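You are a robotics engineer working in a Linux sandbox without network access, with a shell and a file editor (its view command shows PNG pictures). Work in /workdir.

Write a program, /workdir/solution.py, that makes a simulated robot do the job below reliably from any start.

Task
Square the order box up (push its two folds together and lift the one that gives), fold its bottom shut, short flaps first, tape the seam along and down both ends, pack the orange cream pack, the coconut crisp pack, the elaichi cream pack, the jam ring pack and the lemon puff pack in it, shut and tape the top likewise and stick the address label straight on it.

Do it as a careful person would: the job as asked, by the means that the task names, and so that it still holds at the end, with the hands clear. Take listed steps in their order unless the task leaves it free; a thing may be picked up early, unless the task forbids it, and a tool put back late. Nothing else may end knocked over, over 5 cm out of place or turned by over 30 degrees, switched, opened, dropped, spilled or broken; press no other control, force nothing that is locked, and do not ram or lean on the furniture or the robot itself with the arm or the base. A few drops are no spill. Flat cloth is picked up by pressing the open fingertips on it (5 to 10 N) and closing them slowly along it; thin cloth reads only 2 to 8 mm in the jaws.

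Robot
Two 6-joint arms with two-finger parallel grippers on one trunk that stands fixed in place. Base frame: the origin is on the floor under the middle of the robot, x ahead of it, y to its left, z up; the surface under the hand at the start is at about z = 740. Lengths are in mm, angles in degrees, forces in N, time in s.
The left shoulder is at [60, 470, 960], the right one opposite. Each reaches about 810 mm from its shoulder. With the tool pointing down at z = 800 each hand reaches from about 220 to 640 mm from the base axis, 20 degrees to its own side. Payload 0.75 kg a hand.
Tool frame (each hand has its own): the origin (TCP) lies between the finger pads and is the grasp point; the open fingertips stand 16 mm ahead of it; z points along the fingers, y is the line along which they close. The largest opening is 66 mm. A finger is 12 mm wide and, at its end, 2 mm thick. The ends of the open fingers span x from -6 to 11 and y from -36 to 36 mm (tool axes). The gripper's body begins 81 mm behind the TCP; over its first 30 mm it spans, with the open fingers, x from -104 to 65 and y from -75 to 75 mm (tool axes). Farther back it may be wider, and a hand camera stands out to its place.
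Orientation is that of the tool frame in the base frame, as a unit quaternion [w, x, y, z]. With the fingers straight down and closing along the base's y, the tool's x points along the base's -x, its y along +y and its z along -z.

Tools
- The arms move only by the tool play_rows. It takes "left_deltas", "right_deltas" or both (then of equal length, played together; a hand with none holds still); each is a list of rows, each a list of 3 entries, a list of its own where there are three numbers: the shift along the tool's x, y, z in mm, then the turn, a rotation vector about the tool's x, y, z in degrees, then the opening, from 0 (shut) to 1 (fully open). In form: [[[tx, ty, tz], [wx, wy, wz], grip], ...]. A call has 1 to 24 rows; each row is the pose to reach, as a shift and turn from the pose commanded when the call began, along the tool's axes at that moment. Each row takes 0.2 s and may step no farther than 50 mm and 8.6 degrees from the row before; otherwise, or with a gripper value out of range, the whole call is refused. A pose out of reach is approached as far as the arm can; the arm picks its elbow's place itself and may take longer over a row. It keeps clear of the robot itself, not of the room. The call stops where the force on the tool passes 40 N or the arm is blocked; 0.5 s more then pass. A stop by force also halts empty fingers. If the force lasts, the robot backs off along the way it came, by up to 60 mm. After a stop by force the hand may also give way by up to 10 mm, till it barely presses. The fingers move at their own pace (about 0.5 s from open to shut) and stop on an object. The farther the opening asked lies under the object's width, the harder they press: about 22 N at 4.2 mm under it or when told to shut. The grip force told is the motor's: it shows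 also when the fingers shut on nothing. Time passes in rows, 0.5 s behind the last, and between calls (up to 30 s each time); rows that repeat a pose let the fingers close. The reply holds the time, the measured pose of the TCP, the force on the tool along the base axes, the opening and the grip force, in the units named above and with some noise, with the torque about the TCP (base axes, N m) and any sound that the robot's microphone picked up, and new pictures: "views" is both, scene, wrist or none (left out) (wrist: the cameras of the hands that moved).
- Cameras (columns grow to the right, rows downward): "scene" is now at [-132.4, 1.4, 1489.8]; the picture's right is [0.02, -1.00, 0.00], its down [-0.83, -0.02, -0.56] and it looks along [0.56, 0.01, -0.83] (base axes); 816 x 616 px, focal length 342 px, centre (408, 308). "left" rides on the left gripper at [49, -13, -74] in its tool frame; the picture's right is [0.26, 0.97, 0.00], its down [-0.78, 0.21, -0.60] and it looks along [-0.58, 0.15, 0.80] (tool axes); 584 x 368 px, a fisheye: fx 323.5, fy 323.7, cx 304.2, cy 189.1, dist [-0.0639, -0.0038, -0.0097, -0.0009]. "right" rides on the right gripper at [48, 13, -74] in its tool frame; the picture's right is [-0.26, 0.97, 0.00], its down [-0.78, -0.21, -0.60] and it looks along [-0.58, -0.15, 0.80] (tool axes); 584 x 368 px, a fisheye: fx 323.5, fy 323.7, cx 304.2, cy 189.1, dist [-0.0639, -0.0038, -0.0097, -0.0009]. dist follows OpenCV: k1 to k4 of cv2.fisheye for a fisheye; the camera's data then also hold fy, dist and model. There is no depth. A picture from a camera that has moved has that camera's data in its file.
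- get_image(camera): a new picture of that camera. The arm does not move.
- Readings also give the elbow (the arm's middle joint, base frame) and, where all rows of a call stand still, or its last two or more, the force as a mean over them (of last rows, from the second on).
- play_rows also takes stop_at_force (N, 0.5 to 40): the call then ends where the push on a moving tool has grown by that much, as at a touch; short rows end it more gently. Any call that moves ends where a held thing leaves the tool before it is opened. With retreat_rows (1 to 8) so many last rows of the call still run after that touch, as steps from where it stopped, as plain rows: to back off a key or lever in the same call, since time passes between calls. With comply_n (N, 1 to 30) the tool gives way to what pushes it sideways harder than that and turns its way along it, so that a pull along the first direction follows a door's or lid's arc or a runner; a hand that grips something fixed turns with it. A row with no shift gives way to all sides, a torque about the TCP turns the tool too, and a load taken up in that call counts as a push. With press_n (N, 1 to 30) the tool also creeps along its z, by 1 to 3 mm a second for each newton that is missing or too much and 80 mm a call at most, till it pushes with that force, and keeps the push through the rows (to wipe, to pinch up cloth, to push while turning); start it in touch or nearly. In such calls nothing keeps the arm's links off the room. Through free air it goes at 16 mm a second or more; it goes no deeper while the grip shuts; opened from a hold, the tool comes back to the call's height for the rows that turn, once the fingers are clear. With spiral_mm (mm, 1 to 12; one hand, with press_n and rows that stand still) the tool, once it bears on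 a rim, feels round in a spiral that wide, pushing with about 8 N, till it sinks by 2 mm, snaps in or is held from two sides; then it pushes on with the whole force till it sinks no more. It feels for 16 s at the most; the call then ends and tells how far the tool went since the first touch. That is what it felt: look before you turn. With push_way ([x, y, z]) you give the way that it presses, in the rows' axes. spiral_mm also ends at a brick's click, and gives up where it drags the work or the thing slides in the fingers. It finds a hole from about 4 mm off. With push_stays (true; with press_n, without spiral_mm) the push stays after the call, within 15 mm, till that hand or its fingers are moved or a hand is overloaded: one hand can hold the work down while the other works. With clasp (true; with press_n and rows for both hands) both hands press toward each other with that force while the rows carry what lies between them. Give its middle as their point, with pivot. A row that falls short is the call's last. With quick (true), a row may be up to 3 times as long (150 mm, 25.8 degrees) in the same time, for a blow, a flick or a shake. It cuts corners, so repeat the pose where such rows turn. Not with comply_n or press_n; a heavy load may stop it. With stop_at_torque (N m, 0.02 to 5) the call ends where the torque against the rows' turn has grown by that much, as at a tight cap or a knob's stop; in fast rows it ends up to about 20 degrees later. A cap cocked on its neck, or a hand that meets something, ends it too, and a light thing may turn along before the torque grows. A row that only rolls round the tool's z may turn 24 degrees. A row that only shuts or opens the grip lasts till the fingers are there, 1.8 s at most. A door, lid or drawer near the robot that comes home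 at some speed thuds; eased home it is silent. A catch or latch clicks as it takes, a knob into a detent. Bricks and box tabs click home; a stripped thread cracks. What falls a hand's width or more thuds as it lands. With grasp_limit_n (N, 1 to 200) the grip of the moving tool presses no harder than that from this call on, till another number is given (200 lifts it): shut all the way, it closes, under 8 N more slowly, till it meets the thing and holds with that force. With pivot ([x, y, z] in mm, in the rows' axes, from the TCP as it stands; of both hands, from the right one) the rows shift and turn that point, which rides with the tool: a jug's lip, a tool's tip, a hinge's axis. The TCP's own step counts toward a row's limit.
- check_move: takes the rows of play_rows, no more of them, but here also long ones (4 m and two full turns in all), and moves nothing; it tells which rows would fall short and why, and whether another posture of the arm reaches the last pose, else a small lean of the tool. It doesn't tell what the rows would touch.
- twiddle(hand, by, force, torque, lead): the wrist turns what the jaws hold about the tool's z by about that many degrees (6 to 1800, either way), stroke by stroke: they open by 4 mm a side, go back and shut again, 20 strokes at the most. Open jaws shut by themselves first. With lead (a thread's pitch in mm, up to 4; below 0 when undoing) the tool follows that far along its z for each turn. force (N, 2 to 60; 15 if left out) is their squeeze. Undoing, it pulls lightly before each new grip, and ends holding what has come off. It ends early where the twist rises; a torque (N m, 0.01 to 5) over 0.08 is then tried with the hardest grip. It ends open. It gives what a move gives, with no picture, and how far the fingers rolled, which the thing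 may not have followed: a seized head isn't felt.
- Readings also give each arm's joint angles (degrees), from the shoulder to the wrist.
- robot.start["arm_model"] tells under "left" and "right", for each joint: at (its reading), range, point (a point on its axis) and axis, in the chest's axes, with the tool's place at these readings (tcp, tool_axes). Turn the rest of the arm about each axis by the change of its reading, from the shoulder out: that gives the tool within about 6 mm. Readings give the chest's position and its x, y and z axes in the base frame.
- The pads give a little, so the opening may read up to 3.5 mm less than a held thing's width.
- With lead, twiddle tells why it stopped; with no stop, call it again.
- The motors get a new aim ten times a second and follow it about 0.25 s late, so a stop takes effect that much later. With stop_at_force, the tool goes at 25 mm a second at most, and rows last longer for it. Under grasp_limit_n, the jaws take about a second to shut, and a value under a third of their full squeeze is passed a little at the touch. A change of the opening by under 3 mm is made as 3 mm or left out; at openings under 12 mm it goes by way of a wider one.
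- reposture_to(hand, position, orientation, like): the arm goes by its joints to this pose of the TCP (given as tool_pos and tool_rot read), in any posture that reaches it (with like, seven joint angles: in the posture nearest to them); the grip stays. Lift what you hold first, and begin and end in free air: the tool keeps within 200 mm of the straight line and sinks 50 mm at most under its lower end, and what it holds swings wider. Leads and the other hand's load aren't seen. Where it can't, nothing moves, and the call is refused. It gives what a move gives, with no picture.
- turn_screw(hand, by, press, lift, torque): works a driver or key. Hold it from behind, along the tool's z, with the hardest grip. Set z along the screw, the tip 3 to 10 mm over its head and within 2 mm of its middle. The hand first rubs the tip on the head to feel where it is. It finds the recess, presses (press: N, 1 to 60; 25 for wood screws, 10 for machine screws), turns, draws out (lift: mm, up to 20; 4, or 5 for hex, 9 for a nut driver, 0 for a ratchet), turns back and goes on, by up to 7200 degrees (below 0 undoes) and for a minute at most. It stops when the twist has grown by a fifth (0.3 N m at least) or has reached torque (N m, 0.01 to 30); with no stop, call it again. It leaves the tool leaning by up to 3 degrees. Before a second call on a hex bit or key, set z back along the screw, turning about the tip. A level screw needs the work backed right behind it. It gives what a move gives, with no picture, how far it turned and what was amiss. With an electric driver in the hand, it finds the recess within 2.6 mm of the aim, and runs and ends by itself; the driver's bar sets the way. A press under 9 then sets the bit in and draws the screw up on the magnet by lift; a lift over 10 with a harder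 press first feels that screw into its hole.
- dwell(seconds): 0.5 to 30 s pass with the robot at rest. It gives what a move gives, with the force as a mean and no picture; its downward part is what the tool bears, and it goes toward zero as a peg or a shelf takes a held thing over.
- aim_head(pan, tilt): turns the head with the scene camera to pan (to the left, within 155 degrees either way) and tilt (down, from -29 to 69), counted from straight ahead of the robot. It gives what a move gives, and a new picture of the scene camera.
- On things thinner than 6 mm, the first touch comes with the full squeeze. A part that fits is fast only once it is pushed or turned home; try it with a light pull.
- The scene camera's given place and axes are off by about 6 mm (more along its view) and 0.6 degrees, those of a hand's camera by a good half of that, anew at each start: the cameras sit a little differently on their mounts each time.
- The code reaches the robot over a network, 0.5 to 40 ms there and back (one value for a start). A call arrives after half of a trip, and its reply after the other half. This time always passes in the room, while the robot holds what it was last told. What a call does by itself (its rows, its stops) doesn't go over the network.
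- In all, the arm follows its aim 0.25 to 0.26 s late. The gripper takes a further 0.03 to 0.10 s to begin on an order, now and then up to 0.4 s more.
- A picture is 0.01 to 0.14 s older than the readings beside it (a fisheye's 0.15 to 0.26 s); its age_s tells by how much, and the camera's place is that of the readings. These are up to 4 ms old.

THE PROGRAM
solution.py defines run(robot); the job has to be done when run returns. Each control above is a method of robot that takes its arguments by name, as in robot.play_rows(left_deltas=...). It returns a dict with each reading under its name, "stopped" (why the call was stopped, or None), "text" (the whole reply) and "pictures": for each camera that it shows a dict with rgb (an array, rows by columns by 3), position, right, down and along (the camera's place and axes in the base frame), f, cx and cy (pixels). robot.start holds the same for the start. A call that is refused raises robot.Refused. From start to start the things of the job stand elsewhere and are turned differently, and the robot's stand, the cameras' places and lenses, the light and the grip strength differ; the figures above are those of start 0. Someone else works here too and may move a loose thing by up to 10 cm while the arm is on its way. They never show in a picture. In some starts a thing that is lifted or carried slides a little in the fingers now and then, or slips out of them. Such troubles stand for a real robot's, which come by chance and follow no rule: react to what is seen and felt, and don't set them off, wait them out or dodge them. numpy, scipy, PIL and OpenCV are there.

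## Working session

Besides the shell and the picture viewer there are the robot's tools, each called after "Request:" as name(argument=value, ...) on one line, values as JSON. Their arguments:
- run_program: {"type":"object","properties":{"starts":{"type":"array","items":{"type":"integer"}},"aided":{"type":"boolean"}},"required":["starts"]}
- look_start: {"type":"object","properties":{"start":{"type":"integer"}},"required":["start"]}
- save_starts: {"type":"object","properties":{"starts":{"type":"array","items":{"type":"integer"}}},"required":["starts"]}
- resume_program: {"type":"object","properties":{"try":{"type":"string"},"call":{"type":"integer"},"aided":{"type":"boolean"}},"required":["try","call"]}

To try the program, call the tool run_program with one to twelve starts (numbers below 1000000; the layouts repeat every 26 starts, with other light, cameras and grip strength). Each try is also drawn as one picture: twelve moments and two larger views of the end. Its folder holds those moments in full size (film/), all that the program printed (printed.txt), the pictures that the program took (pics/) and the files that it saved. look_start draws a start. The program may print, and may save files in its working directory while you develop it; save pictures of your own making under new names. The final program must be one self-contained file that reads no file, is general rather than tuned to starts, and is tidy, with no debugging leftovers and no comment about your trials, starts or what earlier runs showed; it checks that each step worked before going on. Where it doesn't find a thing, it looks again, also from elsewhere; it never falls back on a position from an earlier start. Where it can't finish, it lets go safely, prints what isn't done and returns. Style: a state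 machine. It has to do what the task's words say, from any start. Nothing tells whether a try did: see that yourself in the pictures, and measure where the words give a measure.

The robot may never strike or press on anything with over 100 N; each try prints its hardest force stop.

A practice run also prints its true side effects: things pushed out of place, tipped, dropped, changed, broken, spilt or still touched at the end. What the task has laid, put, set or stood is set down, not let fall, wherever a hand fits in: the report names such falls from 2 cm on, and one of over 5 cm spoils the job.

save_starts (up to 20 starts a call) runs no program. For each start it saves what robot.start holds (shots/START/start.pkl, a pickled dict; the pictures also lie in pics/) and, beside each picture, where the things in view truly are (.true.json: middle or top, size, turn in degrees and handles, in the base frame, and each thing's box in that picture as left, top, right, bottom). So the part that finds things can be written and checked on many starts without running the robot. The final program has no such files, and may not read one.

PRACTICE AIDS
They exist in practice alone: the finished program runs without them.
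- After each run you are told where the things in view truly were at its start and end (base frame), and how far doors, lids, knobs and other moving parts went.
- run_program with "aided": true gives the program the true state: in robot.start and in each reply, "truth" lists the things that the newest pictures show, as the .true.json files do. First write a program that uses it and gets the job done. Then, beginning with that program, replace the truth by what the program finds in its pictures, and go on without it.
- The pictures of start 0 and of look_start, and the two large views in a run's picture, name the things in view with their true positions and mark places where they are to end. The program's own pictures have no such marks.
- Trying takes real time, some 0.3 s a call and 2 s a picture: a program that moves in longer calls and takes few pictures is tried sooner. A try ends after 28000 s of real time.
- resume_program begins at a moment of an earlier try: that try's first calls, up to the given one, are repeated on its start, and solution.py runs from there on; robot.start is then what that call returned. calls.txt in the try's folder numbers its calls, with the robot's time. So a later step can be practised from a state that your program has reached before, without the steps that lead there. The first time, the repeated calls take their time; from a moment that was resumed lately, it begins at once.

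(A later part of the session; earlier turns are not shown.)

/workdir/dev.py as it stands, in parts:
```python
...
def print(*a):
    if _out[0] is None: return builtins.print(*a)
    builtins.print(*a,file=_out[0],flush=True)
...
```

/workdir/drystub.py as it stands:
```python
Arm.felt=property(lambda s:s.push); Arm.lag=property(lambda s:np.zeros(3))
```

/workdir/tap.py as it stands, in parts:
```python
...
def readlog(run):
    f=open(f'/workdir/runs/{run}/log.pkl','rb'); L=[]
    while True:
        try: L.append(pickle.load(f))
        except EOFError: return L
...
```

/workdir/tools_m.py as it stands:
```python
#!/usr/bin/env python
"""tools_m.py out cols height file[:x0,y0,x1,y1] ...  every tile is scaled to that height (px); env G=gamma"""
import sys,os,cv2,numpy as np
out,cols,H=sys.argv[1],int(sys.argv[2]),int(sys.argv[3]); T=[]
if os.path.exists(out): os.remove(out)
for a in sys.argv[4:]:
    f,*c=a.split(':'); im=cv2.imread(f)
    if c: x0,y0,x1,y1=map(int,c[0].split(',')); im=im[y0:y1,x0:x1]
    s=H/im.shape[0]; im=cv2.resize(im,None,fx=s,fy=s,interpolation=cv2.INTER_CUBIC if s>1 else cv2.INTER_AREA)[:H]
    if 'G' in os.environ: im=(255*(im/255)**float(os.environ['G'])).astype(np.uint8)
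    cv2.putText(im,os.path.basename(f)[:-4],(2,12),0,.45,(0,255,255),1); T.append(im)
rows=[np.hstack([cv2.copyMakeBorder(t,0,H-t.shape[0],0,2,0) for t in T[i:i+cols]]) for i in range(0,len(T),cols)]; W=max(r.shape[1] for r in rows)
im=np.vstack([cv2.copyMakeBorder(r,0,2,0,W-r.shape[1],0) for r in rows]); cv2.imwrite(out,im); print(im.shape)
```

```bash
cd /workdir && cat tap.py && cat o.sh c.sh && ls runs/081_start0 runs/081_start0/p | head -60
```

```text
"""development tap around the robot: log, pictures, truth, snapshots"""
import os,sys,pickle,builtins,time
os.environ.setdefault('OMP_NUM_THREADS','1')
from lib import *
np.set_printoptions(precision=1,suppress=True,linewidth=220)
_out=[None]
def say(*a):
    builtins.print(*a,file=_out[0] or sys.stdout,flush=True)
class Tap:
    def __init__(s,robot,n=0):
        _out[0]=open('out.txt','w'); s.robot=robot; s.Refused=robot.Refused; s.start=robot.start; s.n=n; s.truth={}; s.now={}; s.log=open('log.pkl','wb'); s.take('start',{},robot.start)
    def take(s,name,k,r):
        if r.get('truth'): s.now={t['name'].replace('order box ',''):t for t in r['truth']}; s.truth.update(s.now)
        for c,d in (r.get('pictures') or {}).items():
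            os.makedirs('p',exist_ok=True); cv2.imwrite(f'p/{s.n:03d}_{c}.png',d['rgb'][...,::-1])
        s.reply=r; s.t=r.get('time',getattr(s,'t',0) if 't' in s.__dict__ else 0)
        rr={a:b for a,b in r.items() if a not in('pictures','text')}; rr['pictures']={c:{a:b for a,b in d.items() if a!='rgb'} for c,d in (r.get('pictures') or {}).items()}
        pickle.dump(dict(n=s.n,name=name,k=k,r=rr),s.log); s.log.flush()
    def __getattr__(s,name):
        def f(**k):
            try: r=getattr(s.robot,name)(**k)
            except s.Refused as e: say('REFUSED',name,e,I(k.get('like',[]))); raise
            s.n+=1; s.take(name,k,r); return r
        return f
def readlog(run):
    f=open(f'/workdir/runs/{run}/log.pkl','rb'); L=[]
    while True:
        try: L.append(pickle.load(f))
        except EOFError: return L
SHOWQ=[False]
def I(v): return '('+' '.join(str(int(round(x))) for x in v)+')'
def armstr(a):
    p,R=a.pose; return f'{a.name[0].upper()}{I(p)} lag{I(a.lag)} push{I(a.felt)} F{I(a.force)} o{a.opening:.0f}'+(f' q{I(a.q)}' if SHOWQ[0] else '')
def extra(r):
    return {k:v for k,v in r.items() if k not in('text','pictures','truth','time','stopped','taken','arm_model') and not k.startswith(('left_','right_','chest','head')) and 'joints allow' not in k and 'stops so' not in k} or ''
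VERB=[True]
_calls=[None]
def note(*a):
    if _calls[0] is None: _calls[0]=open('calls.log','w')
    builtins.print(*a,file=_calls[0],flush=True)
def where():
    import traceback
    return '/'.join(f'{t.name}:{t.lineno}' for t in traceback.extract_stack() if t.filename.endswith('lib.py') and t.name not in('run','move','go','both','_play','call','travel','reach','swing','<listcomp>','grip'))[-70:]
JOB=[None]
def tbox(job):
    try:
        b,e=truth_box(job.body.robot.now,job.box); return (bs(b) if b else '')+(f' e{e:.0f}' if 5<e<99 else '')+(f" tilt{job.body.robot.now['order box']['tilt']:.0f}" if 'order box' in job.body.robot.now and b and b.roll==90 else '')
    except Exception as x: return 'box?'
def tthing(job,key):
    for n,t in job.body.robot.now.items():
        if key in n and 'tray' not in n and 'feeder' not in n: return f"{I(t.get('centre') or t.get('middle') or t.get('top'))} yaw{t.get('yaw',0):.1f} tilt{t.get('tilt',0):.0f}"
    return '?'
def troller(job):
    """the true roller in the true box's frame (along, across, over the lid)"""
    try:
        T=job.body.robot.now; g=[t for n,t in T.items() if 'gun' in n][0]; b=truth_box(T,job.box)[0]; c=np.array(g['centre']); h=np.array(g['handles'][0])
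        A=job.right.pose[1]@job.gun_hold[1]; want=unit(h-c); have=A@unit(vec(-93,-17.5,0)); A=turn(np.degrees(np.cross(have,want)))@A
        return 'TR'+I((c+A@ROLLER-b.lid)@turn(Z*b.yaw))+f' box({b.x:.0f} {b.y:.0f} {b.yaw:.0f})'
    except Exception as x: return 'TR?'
def save_job(job,state):
    t=job.body.robot; e=job.__dict__.pop('edges',None); job.body.robot=None; os.makedirs('snap',exist_ok=True)
    pickle.dump((job,state),open(f'snap/{t.n}.pkl','wb')); job.body.robot=t; job.edges=e
class Halt(BaseException): pass
UNTIL=[None]; MAXTROUBLE=[99]
STATES=[]
def _wrap():
    import lib,functools
    play,swing,look=Body._play,Body.swing,Body.look
    def _play(s,plans):
        try: play(s,plans)
        finally: note(s.robot.n,where(),' | '.join(armstr(a) for a in plans),(s.robot.reply['stopped'] or '')[:90],extra(s.robot.reply),(troller(JOB[0]) if JOB[0].right.holds=='gun' else tbox(JOB[0])) if JOB[0] and s.robot.now else '')
    def _swing(s,arm,q,*a,**k):
        try: swing(s,arm,q,*a,**k)
        finally: note(s.robot.n,where(),'swing',arm.name[0].upper()+I(arm.pose[0]),'q'+I(arm.q),(s.robot.reply['stopped'] or '')[:90],extra(s.robot.reply))
    def _look(s,arm=None):
        v=look(s,arm); v.n=s.robot.n; d={k:x for k,x in v.__dict__.items() if k not in('rgb','arm')}; d['name']=arm.name if arm else 'scene'; d['truth']=s.robot.now
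        os.makedirs('p',exist_ok=True)
        if JOB[0]: d['box']=JOB[0].box
        pickle.dump(d,open(f'p/{v.n:03d}_{d["name"]}.pkl','wb')); note(v.n,where(),'look',d['name'])
        return v
    Body._play,Body.swing,Body.look=_play,_swing,_look
    lib.print=lambda *a:(say('  !!',JOB[0].body.robot.n,*a),builtins.print(*a))
    def after(name,text):
        f=getattr(Job,name)
        @functools.wraps(f)
        def g(s,*a,**k):
            r=f(s,*a,**k); say('   ',s.body.robot.n,name,text(s,r,*a)); return r
        setattr(Job,name,g)
    fp=lib.fit_place
    def fit_place(view,shape,place,*a):
        r=fp(view,shape,place,*a)
        if JOB[0] and getattr(view,'arm',None) and not DRY[0]: say('     ',JOB[0].body.robot.n,'fit',shape[0][0],I(r[0].p),f'{r[0].yaw:.0f} share {r[1]:.2f} off',I((r[0].p-place.p)@place.axes))
        return r
    lib.fit_place=fit_place
    after('see_box',lambda s,r,*a:f'{bs(s.box)} c{s.edges.clarity(s.box):.2f} T{tbox(s)}' if not DRY[0] else '')
    after('see_flaps',lambda s,r,*a:f'{bs(s.box)} T{tbox(s)}')
    after('see_shear',lambda s,r,*a:f'{bs(s.box)}')
    after('see_gun',lambda s,r:f'{I(s.gun.p)} {s.gun.yaw:.1f} T{tthing(s,"gun")}')
    after('see_pack',lambda s,r,n:f'{n} {I(r.p)} {r.yaw:.1f} T{tthing(s,n)}')
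    after('see_gun_in_hand',lambda s,r:f'{I(s.right.pose[0]+s.right.pose[1]@s.gun_hold[0])} slant{wrap(turn_of(s.gun_hold[1]@turn(Y*180))[1]):.1f} {I(s.gun_hold[0])} {I((s.right.pose[0]+s.right.pose[1]@s.right.contact-s.box.lid)@turn(Z*s.box.yaw))} {troller(s)}')
    after('roll_tape',lambda s,r,*a:f'{a[-1]} rips {r} {s.body.heard.count("snap")*"SNAP"} {armstr(s.right)} {troller(s)}')
    for name in Job.STATES if hasattr(Job,'STATES') else [n for n,f in vars(Job).items() if callable(f) and f.__code__.co_firstlineno>=Job.survey.__code__.co_firstlineno and f.__code__.co_argcount==1 and ('return self.' in __import__('inspect').getsource(f) or n=='return_gun') and not n.startswith('see_')]:
        def make(f,name):
            @functools.wraps(f)
            def g(s):
                key=(name,len(s.to_do)); s.tries[key]-=1; save_job(s,name); s.tries[key]+=1
                say(f'== {s.body.robot.n} {name} try{s.attempt} t={s.body.robot.t:.0f} real={time.time()-T0:.0f}',tbox(s) if s.body.robot.now else '')
                if UNTIL[0] and UNTIL[0](s,name): raise Halt
                try: return f(s)
                except Trouble as e:
                    import traceback
                    say('  !! at','/'.join(f'{t.name}:{t.lineno}' for t in traceback.extract_tb(e.__traceback__) if t.filename.endswith('lib.py')))
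                    MAXTROUBLE[0]-=1
                    if MAXTROUBLE[0]<0: say('  !!',s.body.robot.n,e); raise Halt
                    raise
            return g
        setattr(Job,name,make(getattr(Job,name),name)); STATES.append(name)
DRY=[False]; T0=time.time()
_wrap()
def dev(robot,run=None,n=0,until=None,troubles=99,state=None,before=None):
    """runs the job, from a snapshot if one is named"""
    if run:
        job,name=pickle.load(open(f'/workdir/runs/{run}/snap/{n}.pkl','rb')); job.body.robot=Tap(robot,n)
    else: job,name=Job(Tap(robot)),None
    if not hasattr(job,'bare'): job.bare=[up_first_end, onto_seam, along_seam, down_last_end]
    JOB[0]=job; MAXTROUBLE[0]=troubles
    UNTIL[0]=(lambda s,name:name==until) if isinstance(until,str) else until
    name=state or name
    try:
        if before: before(job)
        job.run(name and getattr(job,name))
    except Halt:
        say('HALT',job.body.robot.n)
        if not DRY[0]: job.body.look()
    except Exception:
        import traceback; say(traceback.format_exc()[-1500:])
    say('END',job.body.robot.n,f't={job.body.robot.t:.0f} real={time.time()-T0:.0f}')
    return job
def loadview(f):
    f=f[:-4] if f[-4]=='.' else f
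    v=View.__new__(View); v.__dict__.update(pickle.load(open(f+'.pkl','rb'))); v.rgb=cv2.imread(f+'.png')[...,::-1].copy(); v.arm=None; return v
def angles(b):
    T=b.robot.now
    say('   ANG',' '.join(f"{''.join(w[0] for w in n.split())}={t['now']:.3g}" for n,t in sorted(T.items()) if 'now' in t),'| box',*[T.get('order box',{}).get(k) for k in('centre','yaw','tilt')])
def tell(b,*names):
    for n,t in b.robot.now.items():
        if any(k in n for k in names): say('   T',n,{k:v for k,v in t.items() if k not in('name','box','moves','shut_open')})
def save(f,im): cv2.imwrite(f,np.ascontiguousarray(im[...,::-1]))
def tip(p,R,g=None,f=None): return (p-TIP*R[:,2],R,g,f)
def lookpose(arm,target,direction,dist,up=Z):
    s=-arm.side; cam=vec(48.5,13*s,-74); al=unit([-0.58,-0.15*s,0.8]); dn=unit([-0.78,-0.21*s,-0.6])
    R=frame(direction,up)@frame(al,dn).T
    return np.array(target)-unit(direction)*dist-R@cam,R
def best(arm,p,R):
    qs=[q for q in postures(arm.shoulder,p,R) if joint_room(q)>4]
    if not qs: raise Trouble(f'no posture {p}')
    return max(qs,key=lambda q:q[4])
def ortho(v,o,ex,ey,xr,yr,s=2.0,grid=20):
    xs=np.arange(xr[0],xr[1],1/s); ys=np.arange(yr[0],yr[1],1/s)
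    u=v.pixel(o+xs[None,:,None]*ex+ys[:,None,None]*ey).astype(np.float32); im=cv2.remap(v.rgb,u[...,0],u[...,1],cv2.INTER_CUBIC)
    if grid:
        gx=range(int(np.ceil(xr[0]/grid))*grid,int(xr[1]),grid); gy=range(int(np.ceil(yr[0]/grid))*grid,int(yr[1]),grid)
        for x in gx:
            for y in gy: cv2.circle(im,(int((x-xr[0])*s),int((y-yr[0])*s)),1,(0,255,255),-1)
            if x%(2*grid)==0: cv2.putText(im,str(x),(int((x-xr[0])*s)-8,10),0,0.35,(0,255,255),1)
        for y in gy:
            if y%(2*grid)==0: cv2.putText(im,str(y),(0,int((y-yr[0])*s)+4),0,0.35,(0,255,255),1)
    return im
FRONT=[1]
def true_box(b,T=None):
    """centre and axes (length, width, height) of the squared box from the truth"""
    T=T or b.robot.now; P=[];Q=[]
    S={'front':vec(0,-1,0),'back':vec(0,1,0),'left':vec(1,0,0),'right':vec(-1,0,0)}
    for n,t in T.items():
        w=n.split(); c=t.get('centre') or t.get('middle')
        if n=='order box': w=['front','wall']
        if w[0] not in S or c is None: continue
        s=S[w[0]]; long=s[1]!=0; p=s*(92 if long else 132)
        if w[-1]=='flap':
            a=t['now']; u=Z*(1 if w[1]=='top' else -1); p=s*(90 if long else 130)+u*(53 if long else 49)+46*(u*cosd(a)-s*sind(a))+2*(s*cosd(a)+u*sind(a))
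        P.append(p); Q.append(c)
        if n=='order box' and len([m for m in T if 'wall' in m or 'flap' in m])<4 and abs(c[2]-795)<20 and t['tilt']<5:
            u=turn(Z*t['yaw'])[:,0]*FRONT[0]; P+=[p+X*100,p-X*100,p+Z*50]; Q+=[np.array(c)+u*100,np.array(c)-u*100,np.array(c)+Z*50]
    P=np.array(P); Q=np.array(Q,float); u,_,vt=np.linalg.svd((Q-Q.mean(0)).T@(P-P.mean(0))); R=u@np.diag([1,1,np.linalg.det(u@vt)])@vt
    p=Q.mean(0)-R@P.mean(0); return p,R,np.abs(P@R.T+p-Q).max()
def boxstr(b):
    T=b.robot.now
    try: p,R,e=true_box(b); s=f'box{I(p)} l{heading(R[:,0]):.0f}/{np.degrees(np.arcsin(R[2,0])):.0f} w/{np.degrees(np.arcsin(R[2,1])):.0f} h/{np.degrees(np.arcsin(R[2,2])):.0f} e{e:.0f}'
    except Exception as x: s='box?'
    return s+' '+' '.join(f"{''.join(w[0] for w in n.split())}={t['now']:.0f}" for n,t in sorted(T.items()) if 'now' in t and (abs(t['now'])>1.5) and n!='back wall')
def show(b,t='',*arms): say(b.robot.n,t,*[armstr(a) for a in arms],boxstr(b))
def truth_box(T,old=None):
    """Box record from a truth dict"""
    T={n.replace('order box ',''):t for n,t in T.items()}; N=('front','left','back','right')
    sh=[T[k]['now'] if k!='back wall' else 180-T[k]['now'] for k in('left wall','right wall','back wall') if k in T]
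    fl={e:tuple(T.get(f'{n} {e} flap',{}).get('now',getattr(old,e)[i] if old else 0) for i,n in enumerate(N)) for e in('bottom','top')}
    sh=sh[0] if sh else (old.shear if old else 90); best=None
    for roll in(0,90,180,270):
        m=Box(0,0,0,roll,sh,**fl); P=[];Q=[]
        for i,n in enumerate(N):
            for k,j in((f'{n} wall' if i else 'order box',i),(f'{n} bottom flap',4+2*i),(f'{n} top flap',5+2*i)):
                if k in T: P.append(m.panels[j].mean(0)); Q.append(T[k].get('centre') or T[k]['middle'])
        if len(P)<2: return None,99
        P=np.array(P); Q=np.array(Q,float); a=(P-P.mean(0))[:,:2]@[1,1j]; c=(Q-Q.mean(0))[:,:2]@[1,1j]; yaw=np.degrees(np.angle((c*a.conj()).sum()))
        R=turn(Z*yaw); t=Q.mean(0)-R@P.mean(0); e=np.abs(P@R.T+t*(1,1,0)-Q).max()
        if best is None or e<best[1]: best=(replace(m,x=t[0],y=t[1],yaw=yaw),e)
    return best
def bs(b): return f'[{b.x:.1f} {b.y:.1f} yaw{b.yaw:.1f} r{b.roll} s{b.shear:.0f} b{I(b.bottom)} t{I(b.top)}]' if b else 'None'
def draw_box(v,box,s=3,col=(0,255,255)):
    u=v.pixel(box.panels.reshape(-1,3)); a=np.maximum(u.min(0).astype(int)-15,0); c=u.max(0).astype(int)+15
    im=cv2.resize(v.rgb[a[1]:c[1],a[0]:c[0]],None,fx=s,fy=s,interpolation=cv2.INTER_CUBIC)
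    for p in (v.pixel(box.edges(v.p).mean(1))-a+.5)*s-.5: cv2.circle(im,tuple(np.rint(p).astype(int).tolist()),1,col,-1)
    return im
def sheet(ims,cols,h,f='/workdir/tmp/m.png',names=None):
    ims=[cv2.resize(i,(int(i.shape[1]*h/i.shape[0]),h),interpolation=cv2.INTER_AREA) for i in ims]; w=max(i.shape[1] for i in ims); out=np.zeros((h*((len(ims)-1)//cols+1),w*cols,3),np.uint8)
    for k,i in enumerate(ims):
        out[k//cols*h:k//cols*h+h,k%cols*w:k%cols*w+i.shape[1]]=i
        if names: cv2.putText(out,str(names[k]),(k%cols*w+2,k//cols*h+12),0,.45,(255,255,0),1)
    save(f,out)
def view010(s):
    L=readlog(f'010_start{s}'); e=[e for e in L if e['n']==2][0]['r']; d=dict(e['pictures']['scene']); d['rgb']=cv2.imread(f'/workdir/runs/010_start{s}/p/002_scene.png')[...,::-1].copy()
    v=View(d); v.truth={t['name']:t for t in e['truth']}; return v
def view010(s):
    d=pickle.load(open(f'/workdir/runs/010_start{s}/p/002_scene.pkl','rb')); d['rgb']=cv2.imread(f'/workdir/runs/010_start{s}/p/002_scene.png')[...,::-1].copy()
    v=View(d); v.arm=None; v.truth={t['name']:t for t in pickle.load(open(f'/workdir/runs/010_start{s}/log.pkl','rb'))[-1]['r']['truth']}; return v
#!/bin/bash
# o.sh [run]: the dev log of a run
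D=${1:+$(ls -d /workdir/runs/$1* | tail -1)}; D=${D:-$(ls -d /workdir/runs/* | tail -1)}; ln -sfn $D /workdir/last; echo $D; cut -c1-${W:-200} $D/out.txt | sed -E 's/ b\(0 0 0 0\)//g; s/ t\(0 0 0 0\)//g; s/ b\(90 90 90 90\)/ B/g; s/ t\(90 90 90 90\)/ T/g; s/ lag\([^)]*\)//g; s/ F\([^)]*\)//g' | tail -${N:-70}
#!/bin/bash
# c.sh from to: the call log of the last run
awk -v a=$1 -v b=$2 '$1>=a && $1<=b' /workdir/last/calls.log | grep -v "${X:- swing }" | sed -E 's/ b\(0 0 0 0\)//g; s/ t\(0 0 0 0\)//g; s/ b\(90 90 90 90\)/ B/g; s/ t\(90 90 90 90\)/ T/g; s/ F\([^)]*\)//g; s/^([0-9]+) [^ ]*\/([a-z_]+:[0-9]+) /\1 \2 /' | cut -c1-${W:-230}
runs/081_start0:
calls.log
calls.txt
film
film.png
log.pkl
out.txt
p
pics
printed.txt
snap
solution.py

runs/081_start0/p:
000_left.png
000_right.png
000_scene.png
001_scene.png
005_scene.pkl
005_scene.png
008_left.pkl
008_left.png
011_left.pkl
011_left.png
014_left.pkl
014_left.png
017_left.pkl
017_left.png
020_left.pkl
020_left.png
023_left.pkl
023_left.png
026_left.pkl
026_left.png
029_left.pkl
029_left.png
033_right.pkl
033_right.png
036_right.pkl
036_right.png
039_right.pkl
039_right.png
042_right.pkl
042_right.png
045_right.pkl
045_right.png
048_right.pkl
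048_right.png
051_right.pkl
051_right.png
054_right.pkl
054_right.png
057_scene.pkl
057_scene.png
059_scene.pkl
059_scene.png
061_scene.pkl
061_scene.png
063_scene.pkl
063_scene.png
```

```bash
cd /workdir && ./o.sh 081_start0 | head -40; ./c.sh 38 60
```

```text
/workdir/runs/081_start0
== 0 survey try0 t=0 real=0 [471.3 91.6 yaw82.5 r90 s2] tilt0
    61 see_box [474.2 92.9 yaw83.3 r90 s2] c0.21 T
    63 see_gun (484 -329 768) -6.8 T(474 -331 769) yaw-7.0 tilt0
    65 see_pack orange cream pack (374 399 764) 87.2 T(373 400 766) yaw-94.0 tilt0
    67 see_pack coconut crisp pack (442 401 764) 84.2 T(437 400 766) yaw-97.0 tilt0
    69 see_pack elaichi cream pack (504 392 764) 86.0 T(500 389 766) yaw-93.0 tilt0
    71 see_pack jam ring pack (568 393 764) 87.2 T(565 389 766) yaw-96.0 tilt0
    73 see_pack lemon puff pack (633 381 764) 85.2 T(628 378 766) yaw-94.0 tilt0
== 73 park_gun try0 t=76 real=48 
    75 see_gun (485 -330 768) -7.0 T(474 -331 769) yaw-7.0 tilt0
      81 fit tape (484 -328 768) -7 share 0.41 off (-1 2 0)
  !! at park_gun:1520/take_gun:1424/grip:390/go:384/move:365/_play:379
  !! 85 park_gun: stopped in row 1 (right hand): the force on the tool passed its limit at 40 N (the readings are from after the stop); the commanded pose is now the measured one
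== 91 park_gun try1 t=96 real=58 
    93 see_gun (442 -353 768) -3.2 T(432 -354 769) yaw-3.0 tilt0
      100 fit tape (441 -350 768) -3 share 0.41 off (-1 3 0)
  !! at park_gun:1520/take_gun:1424/grip:390/go:384/move:365/_play:379
  !! 104 park_gun: stopped in row 1 (right hand): the force on the tool passed its limit at 40 N (the readings are from after the stop); the commanded pose is now the measured one
== 108 park_gun try2 t=118 real=69 
  !! at park_gun:1520/take_gun:1416/see_gun:1310/seek:1289
  !! 174 park_gun: the tape gun is not to be seen
== 176 park_gun try3 t=191 real=103 
  !! at park_gun:1520/take_gun:1416/see_gun:1310/seek:1289
  !! 240 the tape gun is not to be seen
HALT 240
END 242 t=259 real=139
39 survey:1505 look right
42 survey:1505 look right
45 survey:1505 look right
48 survey:1505 look right
51 survey:1505 look right
54 survey:1505 look right
57 seek:1275 look scene
59 seek:1275 look scene
```

```bash
cd /workdir && X=zzz W=260 ./c.sh 75 106; grep -E "^(8[0-9]|10[0-5]) " last/calls.log | grep -v swing | cut -c1-330; python - <<'E'
from tap import *
L=readlog('081_start0')
for e in L:
    if 79<=e['n']<=87 or 98<=e['n']<=105:
        r=e['r']; g=[t for t in r.get('truth',[]) if 'gun' in t['name']]
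        print(e['n'],e['name'],r.get('right_tool_pos'),r.get('right_wrist_force'),r.get('right_opening'),[(t['centre'],t['yaw'],t['tilt']) for t in g])
E
```

```text
75 seek:1275 look scene
76 take_gun:1417 R(258 -513 1101) lag(-2 0 -1) push(3 -1 2) o50   
77 take_gun:1420 swing R(392 -500 981) q(6 -10 119 -22 61 31)  
78 take_gun:1420 swing R(428 -341 848) q(28 9 130 -48 23 77)  
79 glide:344 swing R(428 -340 806) q(28 16 131 -67 18 97)  
81 confirm:1321 look right
82 glide:344 swing R(427 -340 782) q(28 21 131 -80 17 111)  
83 glide:344 swing R(427 -340 761) q(28 25 131 -94 17 126)  
85 take_gun:1424 swing R(428 -343 761) q(27 25 131 -93 17 124)  
85 take_gun:1424 R(428 -343 761) lag(1 -1 1) push(-1 1 1) o41   [471.2 91.5 yaw82.6 r90 s2] tilt0
86 withdraw:1255 swing L(257 519 1099) q(14 -29 110 0 99 14)  
87 withdraw:1250 R(429 -344 760) lag(1 -2 0) push(-1 1 1) o22   [471.2 91.4 yaw82.6 r90 s2] tilt0
89 lift_off:395 swing R(416 -341 901) q(29 0 128 -34 32 61)  
89 lift_off:395 R(416 -341 901) lag(-1 -1 0) push(3 1 -2) o19   [471.2 91.4 yaw82.6 r90 s2] tilt0
90 withdraw:1255 swing R(374 -483 1000) q(7 -15 119 -17 65 24)  
91 withdraw:1255 swing R(256 -519 1098) q(-14 -29 110 0 99 -14)  
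93 seek:1275 look scene
94 take_gun:1417 R(256 -519 1100) lag(-1 1 2) push(2 0 -4) o50   
95 take_gun:1420 swing R(387 -358 1059) q(-1 -19 120 42 60 -44)  
96 take_gun:1420 swing R(458 -310 1004) q(12 -9 131 85 21 -74)  
97 take_gun:1420 swing R(386 -367 848) q(25 1 141 128 -17 -104)  
98 glide:344 swing R(386 -367 807) q(26 10 142 94 -14 -68)  
100 confirm:1321 look right
101 glide:344 swing R(385 -368 782) q(26 16 142 76 -15 -50)  
102 glide:344 swing R(385 -367 760) q(26 21 142 56 -17 -29)  
104 take_gun:1424 swing R(387 -374 761) q(25 21 142 58 -18 -30)  
104 take_gun:1424 R(387 -374 761) lag(1 1 1) push(-1 -1 1) o23   [471.2 91.5 yaw82.5 r90 s2] tilt0
105 withdraw:1255 swing L(257 519 1098) q(14 -29 110 0 99 14)  
106 withdraw:1250 R(387 -374 761) lag(2 1 1) push(-3 -1 3) o22   [471.2 91.5 yaw82.5 r90 s2] tilt0
81 park_gun:1520/take_gun:1422/confirm:1321 look right
85 park_gun:1520/take_gun:1424 R(428 -343 761) lag(1 -1 1) push(-1 1 1) F(-3 -2 4) o41   [471.2 91.5 yaw82.6 r90 s2 b(0 0 0 0) t(0 0 0 0)] tilt0
87 withdraw:1250 R(429 -344 760) lag(1 -2 0) push(-1 1 1) F(-3 -3 4) o22   [471.2 91.4 yaw82.6 r90 s2 b(0 0 0 0) t(0 0 0 0)] tilt0
89 withdraw:1253/lift_off:395 R(416 -341 901) lag(-1 -1 0) push(3 1 -2) F(0 0 -2) o19   [471.2 91.4 yaw82.6 r90 s2 b(0 0 0 0) t(0 0 0 0)] tilt0
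100 park_gun:1520/take_gun:1422/confirm:1321 look right
104 park_gun:1520/take_gun:1424 R(387 -374 761) lag(1 1 1) push(-1 -1 1) F(-1 0 2) o23   [471.2 91.5 yaw82.5 r90 s2 b(0 0 0 0) t(0 0 0 0)] tilt0
79 reposture_to [425.0, -338.0, 804.9] [0.4, -0.2, 1.0] 49.9 [([474.0, -331.0, 769.0], -7.0, 0)]
80 dwell [424.6, -337.3, 804.6] [0.1, 1.1, 1.6] 49.9 [([474.0, -331.0, 769.0], -7.0, 0)]
81 get_image None None None [([474.0, -331.0, 769.0], -7.0, 0)]
82 reposture_to [423.5, -337.4, 781.1] [0.6, 0.4, 1.1] 49.9 [([474.0, -331.0, 769.0], -7.0, 0)]
83 reposture_to [423.1, -337.0, 759.5] [-14.3, -3.6, 18.3] 51.0 [([474.0, -331.0, 769.0], -7.0, 0)]
84 play_rows [423.7, -339.1, 759.4] [2.3, 2.6, 4.1] 40.0 [([474.0, -337.0, 769.0], -5.0, 0)]
85 reposture_to [424.6, -340.4, 759.8] [-2.6, -2.3, 4.1] 40.9 [([474.0, -337.0, 769.0], -5.0, 0)]
86 reposture_to [424.7, -340.4, 759.8] [-4.1, -1.6, 4.7] 40.9 [([474.0, -337.0, 769.0], -5.0, 0)]
87 play_rows [425.1, -340.9, 759.3] [-2.6, -2.9, 3.5] 22.0 [([475.0, -335.0, 769.0], -6.0, 0)]
98 reposture_to [382.5, -364.6, 805.4] [0.3, 0.9, 0.4] 49.5 [([432.0, -354.0, 769.0], -3.0, 0)]
99 dwell [382.3, -364.6, 805.2] [0.1, 0.5, 0.4] 49.5 [([432.0, -354.0, 769.0], -3.0, 0)]
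100 get_image None None None [([432.0, -354.0, 769.0], -3.0, 0)]
101 reposture_to [380.9, -364.9, 781.1] [0.0, 0.5, 1.5] 49.5 [([432.0, -354.0, 769.0], -3.0, 0)]
102 reposture_to [380.9, -363.3, 759.2] [-15.5, -2.1, 20.0] 50.4 [([432.0, -354.0, 769.0], -3.0, 0)]
103 play_rows [382.2, -370.7, 759.3] [-1.4, -1.1, -1.2] 22.0 [([433.0, -360.0, 769.0], -1.0, 0)]
104 reposture_to [383.0, -369.9, 759.6] [-1.4, 0.2, 2.5] 22.7 [([433.0, -360.0, 769.0], -1.0, 0)]
105 reposture_to [383.0, -369.9, 759.6] [-3.4, -0.1, 2.8] 22.7 [([433.0, -360.0, 769.0], -1.0, 0)]
```

```bash
cd /workdir && ./tools_m.py tmp/m.png 2 400 runs/081_start0/p/081_right.png runs/081_start0/p/075_scene.png:500,230,760,430 runs/081_start2/p/081_right.png runs/081_start2/p/075_scene.png:480,230,740,430; ls runs/081_start2/p | sed -n 48,62p
```

```text
065_scene.png
067_scene.pkl
067_scene.png
069_scene.pkl
069_scene.png
071_scene.pkl
071_scene.png
073_scene.pkl
073_scene.png
075_scene.pkl
075_scene.png
082_right.pkl
082_right.png
103_scene.pkl
103_scene.png[ WARN:0@0.023] global loadsave.cpp:275 findDecoder imread_('runs/081_start2/p/081_right.png'): can't open/read file: check file path/integrity
Traceback (most recent call last):
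  File "/workdir/./tools_m.py", line 9, in <module>
    s=H/im.shape[0]; im=cv2.resize(im,None,fx=s,fy=s,interpolation=cv2.INTER_CUBIC if s>1 else cv2.INTER_AREA)[:H]
        ^^^^^^^^
AttributeError: 'NoneType' object has no attribute 'shape'
```

```bash
cd /workdir && ./tools_m.py tmp/m.png 2 400 runs/081_start0/p/081_right.png runs/081_start0/p/075_scene.png:500,230,760,430 runs/081_start2/p/082_right.png runs/081_start0/p/100_right.png
```

```text
(804, 1274, 3)
```

View /workdir/tmp/m.png

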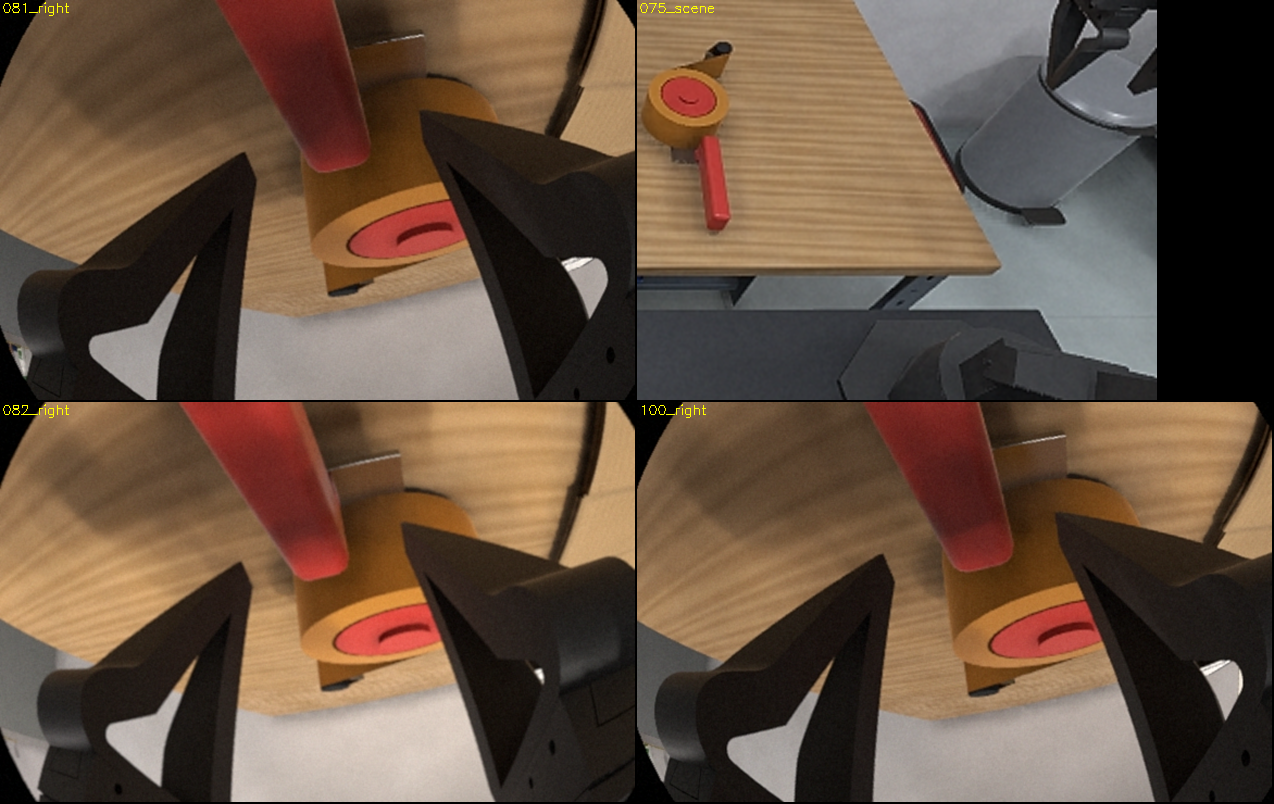

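```bash
cd /workdir && ./o.sh 081_start2 | tail -52 | cut -c1-180; W=250 ./c.sh 624 706
```

```text
      556 fit red (555 395 764) 95 share 0.37 off (2 1 0)
    562 see_box [379.9 40.1 yaw91.2 r0 s90 B] c0.18 T[383.1 37.8 yaw91.4 r0 s92 B t(-1 0 0 0)]
== 573 pack try0 t=876 real=620 [383.1 38.0 yaw91.4 r0 s92 B t(-1 0 1 0)]
    575 see_box [379.9 40.3 yaw91.4 r0 s90 B] c0.16 T[383.1 38.0 yaw91.4 r0 s92 B t(-1 0 1 0)]
    578 see_pack lemon puff pack (621 385 764) 92.8 T(622 392 766) yaw-84.0 tilt0
      585 fit yellow (620 389 764) 95 share 0.62 off (8 1 0)
      588 fit yellow (621 395 764) 94 share 0.33 off (5 -1 0)
    594 see_box [379.9 39.8 yaw91.3 r0 s90 B] c0.18 T[383.1 37.8 yaw91.4 r0 s92 B t(-1 0 0 0)]
== 604 present_box try0 t=915 real=647 [383.1 38.0 yaw91.4 r0 s92 B t(-1 0 1 0)]
    606 see_box [380.1 40.2 yaw91.3 r0 s90 B] c0.17 T[383.1 38.0 yaw91.4 r0 s92 B t(-1 0 1 0)]
    624 see_box [384.2 -106.2 yaw138.0 r0 s90 B] c0.13 T[391.4 -108.1 yaw138.3 r0 s92 B t(-1 -1 1 1)]
== 624 shut_flaps try0 t=942 real=668 [391.4 -108.1 yaw138.3 r0 s92 B t(-1 -1 1 1)]
    626 see_box [384.2 -106.5 yaw138.0 r0 s90 B] c0.13 T[391.4 -108.1 yaw138.3 r0 s92 B t(-1 -1 1 1)]
    626 see_flaps [383.4 -106.7 yaw138.0 r0 s90 B t(0 3 3 0)] T[391.4 -108.1 yaw138.3 r0 s92 B t(-1 -1 1 1)]
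  !! at shut_flaps:1605/fold_top_flaps:1668/lift_off:395/go:384/move:365/_play:379
  !! 655 shut_flaps: stopped in row 9 (left hand): the held thing left the tool; the commanded pose is now the measured one
== 663 shut_flaps try1 t=1025 real=725 [373.3 -133.7 yaw147.3 r0 s92 B t(0 88 1 55)]
    665 see_box [365.3 -134.5 yaw146.9 r0 s90 B t(0 88 0 90)] c0.14 T[373.3 -133.7 yaw147.3 r0 s92 B t(0 88 1 55)]
    665 see_flaps [365.3 -134.7 yaw146.9 r0 s90 B t(0 87 3 54)] T[373.3 -133.7 yaw147.3 r0 s92 B t(0 87 1 55)]
    707 see_box [331.3 -124.9 yaw148.7 r0 s90 B T] c0.15 T[338.3 -126.8 yaw149.4 r0 s92 B T]
== 707 tape_seam try0 t=1121 real=797 [338.3 -126.8 yaw149.4 r0 s92 B T]
    709 see_box [331.3 -124.9 yaw148.7 r0 s90 B T] c0.16 T[338.3 -126.8 yaw149.4 r0 s92 B T]
    711 see_gun (583 -460 768) 26.5 T?
      717 fit tape (582 -467 768) 26 share 0.38 off (-5 -5 0)
    724 see_box [332.8 -125.3 yaw148.8 r0 s90 B T] c0.15 T[338.1 -126.7 yaw149.2 r0 s92 B T]
    728 roll_tape (-172, 34, -15) rips 0  R(555 -247 1064) push(-1 -1 2) o22 TR(-159 -12 36) box(338 -127 149)
    730 see_gun_in_hand (555 -252 1006) slant34.5 (-49 17 26) (-169 -12 33) TR(-159 -13 35) box(338 -127 149)
    738 roll_tape (-152, 34, -10) rips 4 SNAPSNAP R(523 -236 1069) push(1 2 1) o22 TR(-164 -10 22) box(338 -127 149)
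    739 roll_tape (-118, 30, -10) rips 0  R(493 -216 1067) push(1 0 0) o22 TR(-124 -14 20) box(338 -127 149)
    741 see_gun_in_hand (496 -222 1007) slant40.0 (-49 17 30) (-113 -16 28) TR(-124 -16 21) box(338 -127 149)
    748 roll_tape (-50, 36, -10) rips 4  R(438 -180 1079) push(1 1 -1) o22 TR(-56 3 33) box(338 -127 149)
    749 roll_tape (-50, 36, -10) rips 0  R(438 -180 1079) push(1 1 -1) o22 TR(-56 3 34) box(338 -127 149)
    758 roll_tape (-55, 30, 24) rips 0  R(340 -121 1074) push(0 0 2) o22 TR(-58 6 28) box(338 -126 149)
    760 see_gun_in_hand (369 -154 1018) slant40.0 (-60 17 35) (-55 6 18) TR(-58 6 28) box(338 -126 149)
    772 roll_tape (124, 34, 50) rips 5  R(114 21 1044) push(0 0 3) o22 TR(131 3 41) box(338 -126 149)
    773 roll_tape (124, 36, 50) rips 0  R(114 20 1046) push(0 0 3) o22 TR(130 5 43) box(338 -126 149)
    774 roll_tape (172, 24, 60) rips 0  R(51 60 1010) push(-1 -2 2) o22 TR(179 2 33) box(338 -126 149)
    780 roll_tape (180, 0, 58) rips 2  R(48 60 988) push(0 0 3) o22 TR(185 -4 4) box(338 -126 149)
    782 roll_tape (208, 70, 45) rips 0 SNAP R(52 57 1092) push(0 0 2) o22 TR(217 -5 74) box(338 -126 149)
== 782 check_tape try0 t=1226 real=893 [338.0 -126.2 yaw149.3 r0 s92 B T]
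REFUSED reposture_to it found no way there; nothing moved (15 19 0 105 78 0 -59)
    805 see_box [333.3 -125.1 yaw149.6 r0 s90 B T] c0.15 T[337.9 -126.0 yaw149.3 r0 s92 B T]
== 814 take_label try0 t=1264 real=924 [337.9 -126.0 yaw149.3 r0 s92 B T]
    816 see_box [333.3 -125.3 yaw149.6 r0 s90 B T] c0.16 T[337.9 -126.0 yaw149.3 r0 s92 B T]
  !! at take_label:1824/place_box:1348/slide_box:1378/approach_both:1338/approach:1330/reach:664/posture_for:658
  !! 817 take_label: the left arm has no posture for [256. -81. 907.]
== 819 take_label try1 t=1269 real=929 [337.9 -126.0 yaw149.3 r0 s92 B T]
    821 see_box [331.9 -124.9 yaw148.8 r0 s90 B T] c0.16 T[337.9 -126.0 yaw149.3 r0 s92 B T]
  !! at take_label:1824/place_box:1348/slide_box:1378/approach_both:1338/approach:1330/reach:664/posture_for:658
  !! 821 the left arm has no posture for [255. -79. 907.]
HALT 821
END 823 t=1272 real=934
624 seek:1275 look scene
626 seek:1275 look scene
627 approach:1329 L(291 -13 977) lag(1 1 2) push(0 0 -1) o32   [391.4 -108.1 yaw138.3 r0 s92 B t(-1 -1 1 1)]
633 approach:1329 R(485 -191 976) lag(-1 0 1) push(2 1 -2) o0   [391.4 -108.1 yaw138.3 r0 s92 B t(-1 -1 1 1)]
638 approach:1331 look scene
639 fold_top_flaps:1660 L(312 -50 892) lag(-4 -4 3) push(1 2 -4) o33 | R(448 -163 893) lag(2 -3 2) push(-1 2 -4) o0   [391.4 -108.1 yaw138.2 r0 s92 B t(-1 55 1 59)]
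640 fold_top_flaps:1660 L(321 -57 865) lag(-5 -3 1) push(0 3 -3) o33 | R(439 -155 863) lag(-1 0 -2) push(-1 -1 -1) o0   [391.5 -108.1 yaw138.3 r0 s92 B t(-1 84 1 88)]
641 fold_top_flaps:1661 L(310 -40 817) lag(-1 2 0) push(-2 1 -4) o32   [391.5 -108.0 yaw138.2 r0 s92 B t(-1 145 1 89)]
642 fold_top_flaps:1662 R(450 -181 861) lag(-6 4 -2) push(4 -1 -15) o0   [391.2 -108.1 yaw138.2 r0 s92 B t(0 145 1 89)]
644 fold_top_flaps:1664 L(296 -27 968) lag(0 1 0) push(0 0 0) o32   [391.1 -108.2 yaw138.3 r0 s92 B t(-1 88 1 91)]
645 fold_top_flaps:1674 L(296 -26 967) lag(1 1 -1) push(0 0 1) o48   [391.1 -108.2 yaw138.3 r0 s92 B t(-1 88 1 91)]
652 fold_top_flaps:1676 L(420 -7 927) lag(-1 0 -1) push(1 -1 0) o48   [391.1 -108.2 yaw138.3 r0 s92 B t(-1 88 1 91)]
653 fold_top_flaps:1677 L(380 -47 921) lag(12 6 2) push(-5 -3 -5) o48   [379.5 -129.6 yaw149.1 r0 s92 B t(14 88 1 93)]
655 lift_off:395 R(461 -188 902) lag(1 1 3) push(0 0 -3) o0   [373.4 -134.1 yaw147.2 r0 s92 B t(6 88 1 87)]
656 lift_off:395 L(394 -22 1025) lag(24 15 15) push(-2 -7 -8) o46   [373.4 -133.8 yaw147.2 r0 s92 B t(1 88 1 55)]
660 withdraw:1250 R(463 -188 904) lag(3 1 5) push(-2 -1 -3) o20   [373.4 -133.8 yaw147.2 r0 s92 B t(1 88 1 55)]
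661 lift_off:395 R(460 -189 1016) lag(0 -1 1) push(0 0 0) o20   [373.4 -133.8 yaw147.2 r0 s92 B t(1 88 1 55)]
665 seek:1275 look scene
666 approach:1329 L(255 519 1098) lag(-2 0 -1) push(3 0 2) o33   [373.3 -133.7 yaw147.3 r0 s92 B t(0 87 1 55)]
671 approach:1329 R(255 -519 1097) lag(-2 1 -1) push(3 0 2) o0   [373.3 -133.9 yaw147.2 r0 s92 B t(1 88 1 55)]
676 approach:1331 look scene
677 fold_top_flaps:1660 L(292 -83 884) lag(2 3 -5) push(0 1 1) o33 | R(431 -176 889) lag(-5 2 -2) push(0 1 -2) o0   [373.4 -134.0 yaw147.2 r0 s92 B t(1 88 1 65)]
678 fold_top_flaps:1660 L(298 -90 858) lag(-2 2 -5) push(0 0 -1) o33 | R(425 -172 865) lag(-3 2 0) push(2 1 -5) o0   [373.4 -134.0 yaw147.2 r0 s92 B t(1 91 1 86)]
679 fold_top_flaps:1661 L(281 -81 816) lag(-2 1 -1) push(-2 1 -3) o33   [373.4 -133.9 yaw147.2 r0 s92 B t(1 145 1 86)]
680 fold_top_flaps:1662 R(442 -197 859) lag(-7 4 -4) push(2 -2 -12) o0   [373.2 -134.0 yaw147.2 r0 s92 B t(0 145 1 92)]
682 fold_top_flaps:1664 L(266 -70 968) lag(0 0 1) push(0 1 0) o33   [373.0 -134.0 yaw147.2 r0 s92 B t(1 89 1 92)]
683 fold_top_flaps:1674 L(267 -70 968) lag(1 0 0) push(-1 1 0) o48   [373.0 -134.0 yaw147.2 r0 s92 B t(1 89 1 92)]
690 fold_top_flaps:1676 L(387 -28 934) lag(-2 -2 7) push(1 -1 -3) o48   [373.1 -134.1 yaw147.2 r0 s92 B t(0 89 1 93)]
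691 fold_top_flaps:1677 L(356 -75 923) lag(14 5 5) push(-5 -2 -6) o50   [367.0 -150.2 yaw154.9 r0 s92 B t(21 89 1 94)]
692 lift_off:395 R(491 -228 973) lag(1 1 0) push(-1 -1 0) o0   [367.0 -150.5 yaw154.8 r0 s92 B t(22 89 1 88)]
693 fold_top_flaps:1674 R(492 -228 974) lag(1 1 1) push(-1 -1 0) o0   [367.0 -150.5 yaw154.8 r0 s92 B t(22 89 1 88)]
698 fold_top_flaps:1676 R(311 -249 928) lag(-1 0 0) push(1 0 -1) o0   [366.6 -150.7 yaw154.6 r0 s92 B t(22 89 1 88)]
699 fold_top_flaps:1677 R(350 -193 905) lag(-1 -3 -3) push(3 5 -4) o0   [366.7 -150.6 yaw154.7 r0 s92 B t(22 89 54 88)]
700 fold_top_flaps:1678 L(307 -85 883) lag(18 -3 13) push(-8 12 -8) o50 | R(337 -147 866) lag(-8 3 -3) push(1 -2 -4) o0   [338.9 -127.5 yaw149.4 r0 s92 B t(68 90 90 90)]
702 shut_flaps:1608 L(295 -82 862) lag(5 1 -7) push(-5 9 -7) o48   [338.3 -126.9 yaw149.3 r0 s92 B T]
703 lift_off:395 R(356 -205 940) lag(0 0 1) push(-1 -2 1) o0   [338.3 -126.9 yaw149.3 r0 s92 B T]
```

```bash
cd /workdir && cat ed.py; cat runs/081_start2/printed.txt | tail -12 | cut -c1-300; grep -n "held thing" runs/081_start2/calls.log | cut -c1-250; python - <<'E'
from tap import *
L=readlog('081_start2')
for i,e in enumerate(L):
    r=e['r']
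    if r.get('stopped') and 'held' in r['stopped'] and e['n']<600:
        for f in L[i-3:i+3]:
            r=f['r']; g=[t for t in r.get('truth',[]) if 'coconut' in t['name']]
            print(f['n'],f['name'],r.get('left_tool_pos'),r.get('left_opening'),r.get('left_finger_force'),r.get('heard'),[(t.get('centre') or t.get('middle'),t['yaw'],t['tilt']) for t in g])
E
sed -n 1,60p dry2.py
```

```text
def sub(f,a,b,n=1):
    import glob
    f=glob.glob(f'/workdir/src/{f}_*.py')[0] if len(f)==1 else f
    s=open(f).read(); assert s.count(a)>=1,(f,a); assert n==0 or s.count(a)==n,(f,a,s.count(a)); open(f,'w').write(s.replace(a,b))
def between(f,a,b,new):
    """replaces from the start of a up to the start of b"""
    import glob
    f=glob.glob(f'/workdir/src/{f}_*.py')[0] if len(f)==1 else f
    s=open(f).read(); assert s.count(a)==1,(f,a,s.count(a)); i=s.index(a); j=s.index(b,i+1) if b else len(s); open(f,'w').write(s[:i]+new+s[j:])
pack: stopped in row 3 (left hand): the held thing left the tool; the commanded pose is now the measured one
shut_flaps: stopped in row 9 (left hand): the held thing left the tool; the commanded pose is now the measured one
take_label: the left arm has no posture for [256. -81. 907.]
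470 get_image None None None None [([431.0, 382.0, 766.0], -87.0, 0)]
471 play_rows [426.2, 385.1, 788.7] 57.5 0.0 None [([431.0, 382.0, 766.0], -87.0, 0)]
472 play_rows [425.9, 384.8, 788.3] 46.5 21.3 None [([430.0, 382.0, 766.0], -87.0, 0)]
473 play_rows [427.4, 384.6, 820.2] 39.8 0.1 None [([427.0, 383.0, 766.0], -87.0, 0)]
474 reposture_to [428.2, 385.3, 821.3] 39.8 0.1 None [([427.0, 383.0, 766.0], -87.0, 0)]
475 play_rows [428.7, 394.8, 1012.5] 39.8 0.1 None [([427.0, 383.0, 766.0], -87.0, 0)]
"""kinematic dry run of the whole job with stubbed vision: python dry2.py start [noise seed]"""
import sys,os,json,traceback; sys.path.insert(0,'/workdir')
from tap import *
import tap,lib
tap.DRY[0]=True
S=int(sys.argv[1]); NOISE=float(sys.argv[2]) if len(sys.argv)>2 else 0; rnd=np.random.default_rng(int(sys.argv[3]) if len(sys.argv)>3 else S)
st=pickle.load(open(f'/workdir/shots/{S}/start.pkl','rb'))
import glob
T={}
for f in glob.glob(f'/workdir/shots/{S}/**/*.true.json',recursive=True):
    j=json.load(open(f)); j=j if isinstance(j,list) else j.get('things',j)
    T.update({t['name']:t for t in j})
def cen(t): return np.array(t.get('centre') or t.get('middle') or t.get('top'),float)
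def stack(): return [t.name for t in traceback.extract_stack()]
class Fake:
    class Refused(Exception): pass
    def __init__(s):
        s.r={k:v for k,v in st.items() if k!='pictures'}; s.r['stopped']=None; s.start=dict(s.r); s.t=0
        s.arms={n:Arm(n,s.start) for n in('left','right')}; s.aim={n:a.aim for n,a in s.arms.items()}; s.q={n:a.motors for n,a in s.arms.items()}; s.low={}; s.w={'left':0,'right':0}
    def check(s):
        b=tap.JOB[0].body; P={a.name:outline(a,s.q[a.name]) for a in b.arms}
        A=np.vstack([p for p,_ in P.values()]); r=np.concatenate([r for _,r in P.values()])
        vals=[('hands',(cdist(P['left'][0],P['right'][0])-P['left'][1][:,None]-P['right'][1]).min()),('table',(A[:,2]-r).min()-740),('stand',(FURNITURE[1].distance(A)-r).min()),('pitch',min(abs(q[4]) for q in s.q.values())),('room',min(joint_room(q) for q in s.q.values())),('torqueL',-abs(b.left.torque(s.q['left'])[1])*10),('torque',-abs(b.right.torque(s.q['right'])[1])*10)]
        vals+=[(k,(bl.distance(A)-r).min()) for k,bl in b.blocks.items() if k in('feeder','leaflet')]
        st_=[n for n in stack() if n in STATES][-1:]
        for k,v in vals:
            k=(k,)+tuple(st_)
            if v<s.low.get(k,(1e9,))[0]: s.low[k]=(round(float(v)),where(),[I(chain(a.shoulder,s.q[a.name])[0]) for a in b.arms])
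    def put(s,name,p,R,near):
        a=getattr(tap.JOB[0],name); qs=postures(a.shoulder,p,R)
        if not qs: say('OUT OF REACH',name,I(p),where()); return
        q=min(qs,key=lambda q:np.abs(q-near).sum()); s.q[name]=q
        q=q+SAG+SAG_PER_NM*a.torque(q); p,R=chain(a.shoulder,q)[:2]
        s.r[name+'_joint angles']=np.insert(q*a.signs,2,0).tolist(); s.r[name+'_tool_pos']=p.tolist(); s.r[name+'_tool_rot']=to_quat(R)
    def reply(s,**k): s.r['time']=s.t; return dict(s.r,**k)
    def play_rows(s,**k):
        Q={}; K=stack()
        for name in s.arms:
            rows=k.get(name+'_deltas')
            if not rows: continue
            p0,R0=s.aim[name]; last=(p0,R0); n=len(rows)
            for t,w,g in rows:
                p,R=p0+R0@t,R0@turn(w); d=turn_of(last[1].T@R)
                if np.linalg.norm(p-last[0])>50 or np.linalg.norm(d)>8.6: raise s.Refused(f'step {np.linalg.norm(p-last[0]):.0f} mm {np.linalg.norm(d):.1f} deg')
                last=(p,R); s.put(name,p,R,s.q[name]); Q.setdefault(name,[]).append(s.q[name])
            s.aim[name]=last
            w=22 if 'take_gun' in K else 46 if 'take_pack' in K else 3 if 'carry_box' in K else s.w[name]
            s.w[name]=w if 66*g<w else 0; s.r[name+'_opening']=max(66*g,s.w[name])
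        for i in range(0,n,2):
            for name in Q: s.q[name]=Q[name][i]
            s.check()
        s.t+=n*.2+.5; return s.reply(heard='rip') if 'roll_tape' in K else s.reply()
    def reposture_to(s,hand,position,orientation,like):
        s.aim[hand]=(np.array(position),from_quat(orientation)); s.put(hand,*s.aim[hand],np.array(like)[[0,1,3,4,5,6]]*s.arms[hand].signs); s.t+=3; s.check(); return s.reply()
    def dwell(s,seconds): s.t+=seconds; return s.reply()
    def aim_head(s,**k): return s.reply()
    def get_image(s,camera):
        return s.reply(pictures={camera:dict(rgb=np.zeros((4,4,3),np.uint8),position=[0,0,1500],right=[0,-1,0],down=[-1,0,0],along=[0,0,-1],f=330,cx=292,cy=184)})
def thing(k): return next(t for n,t in T.items() if n==k)
moved=[None]
```

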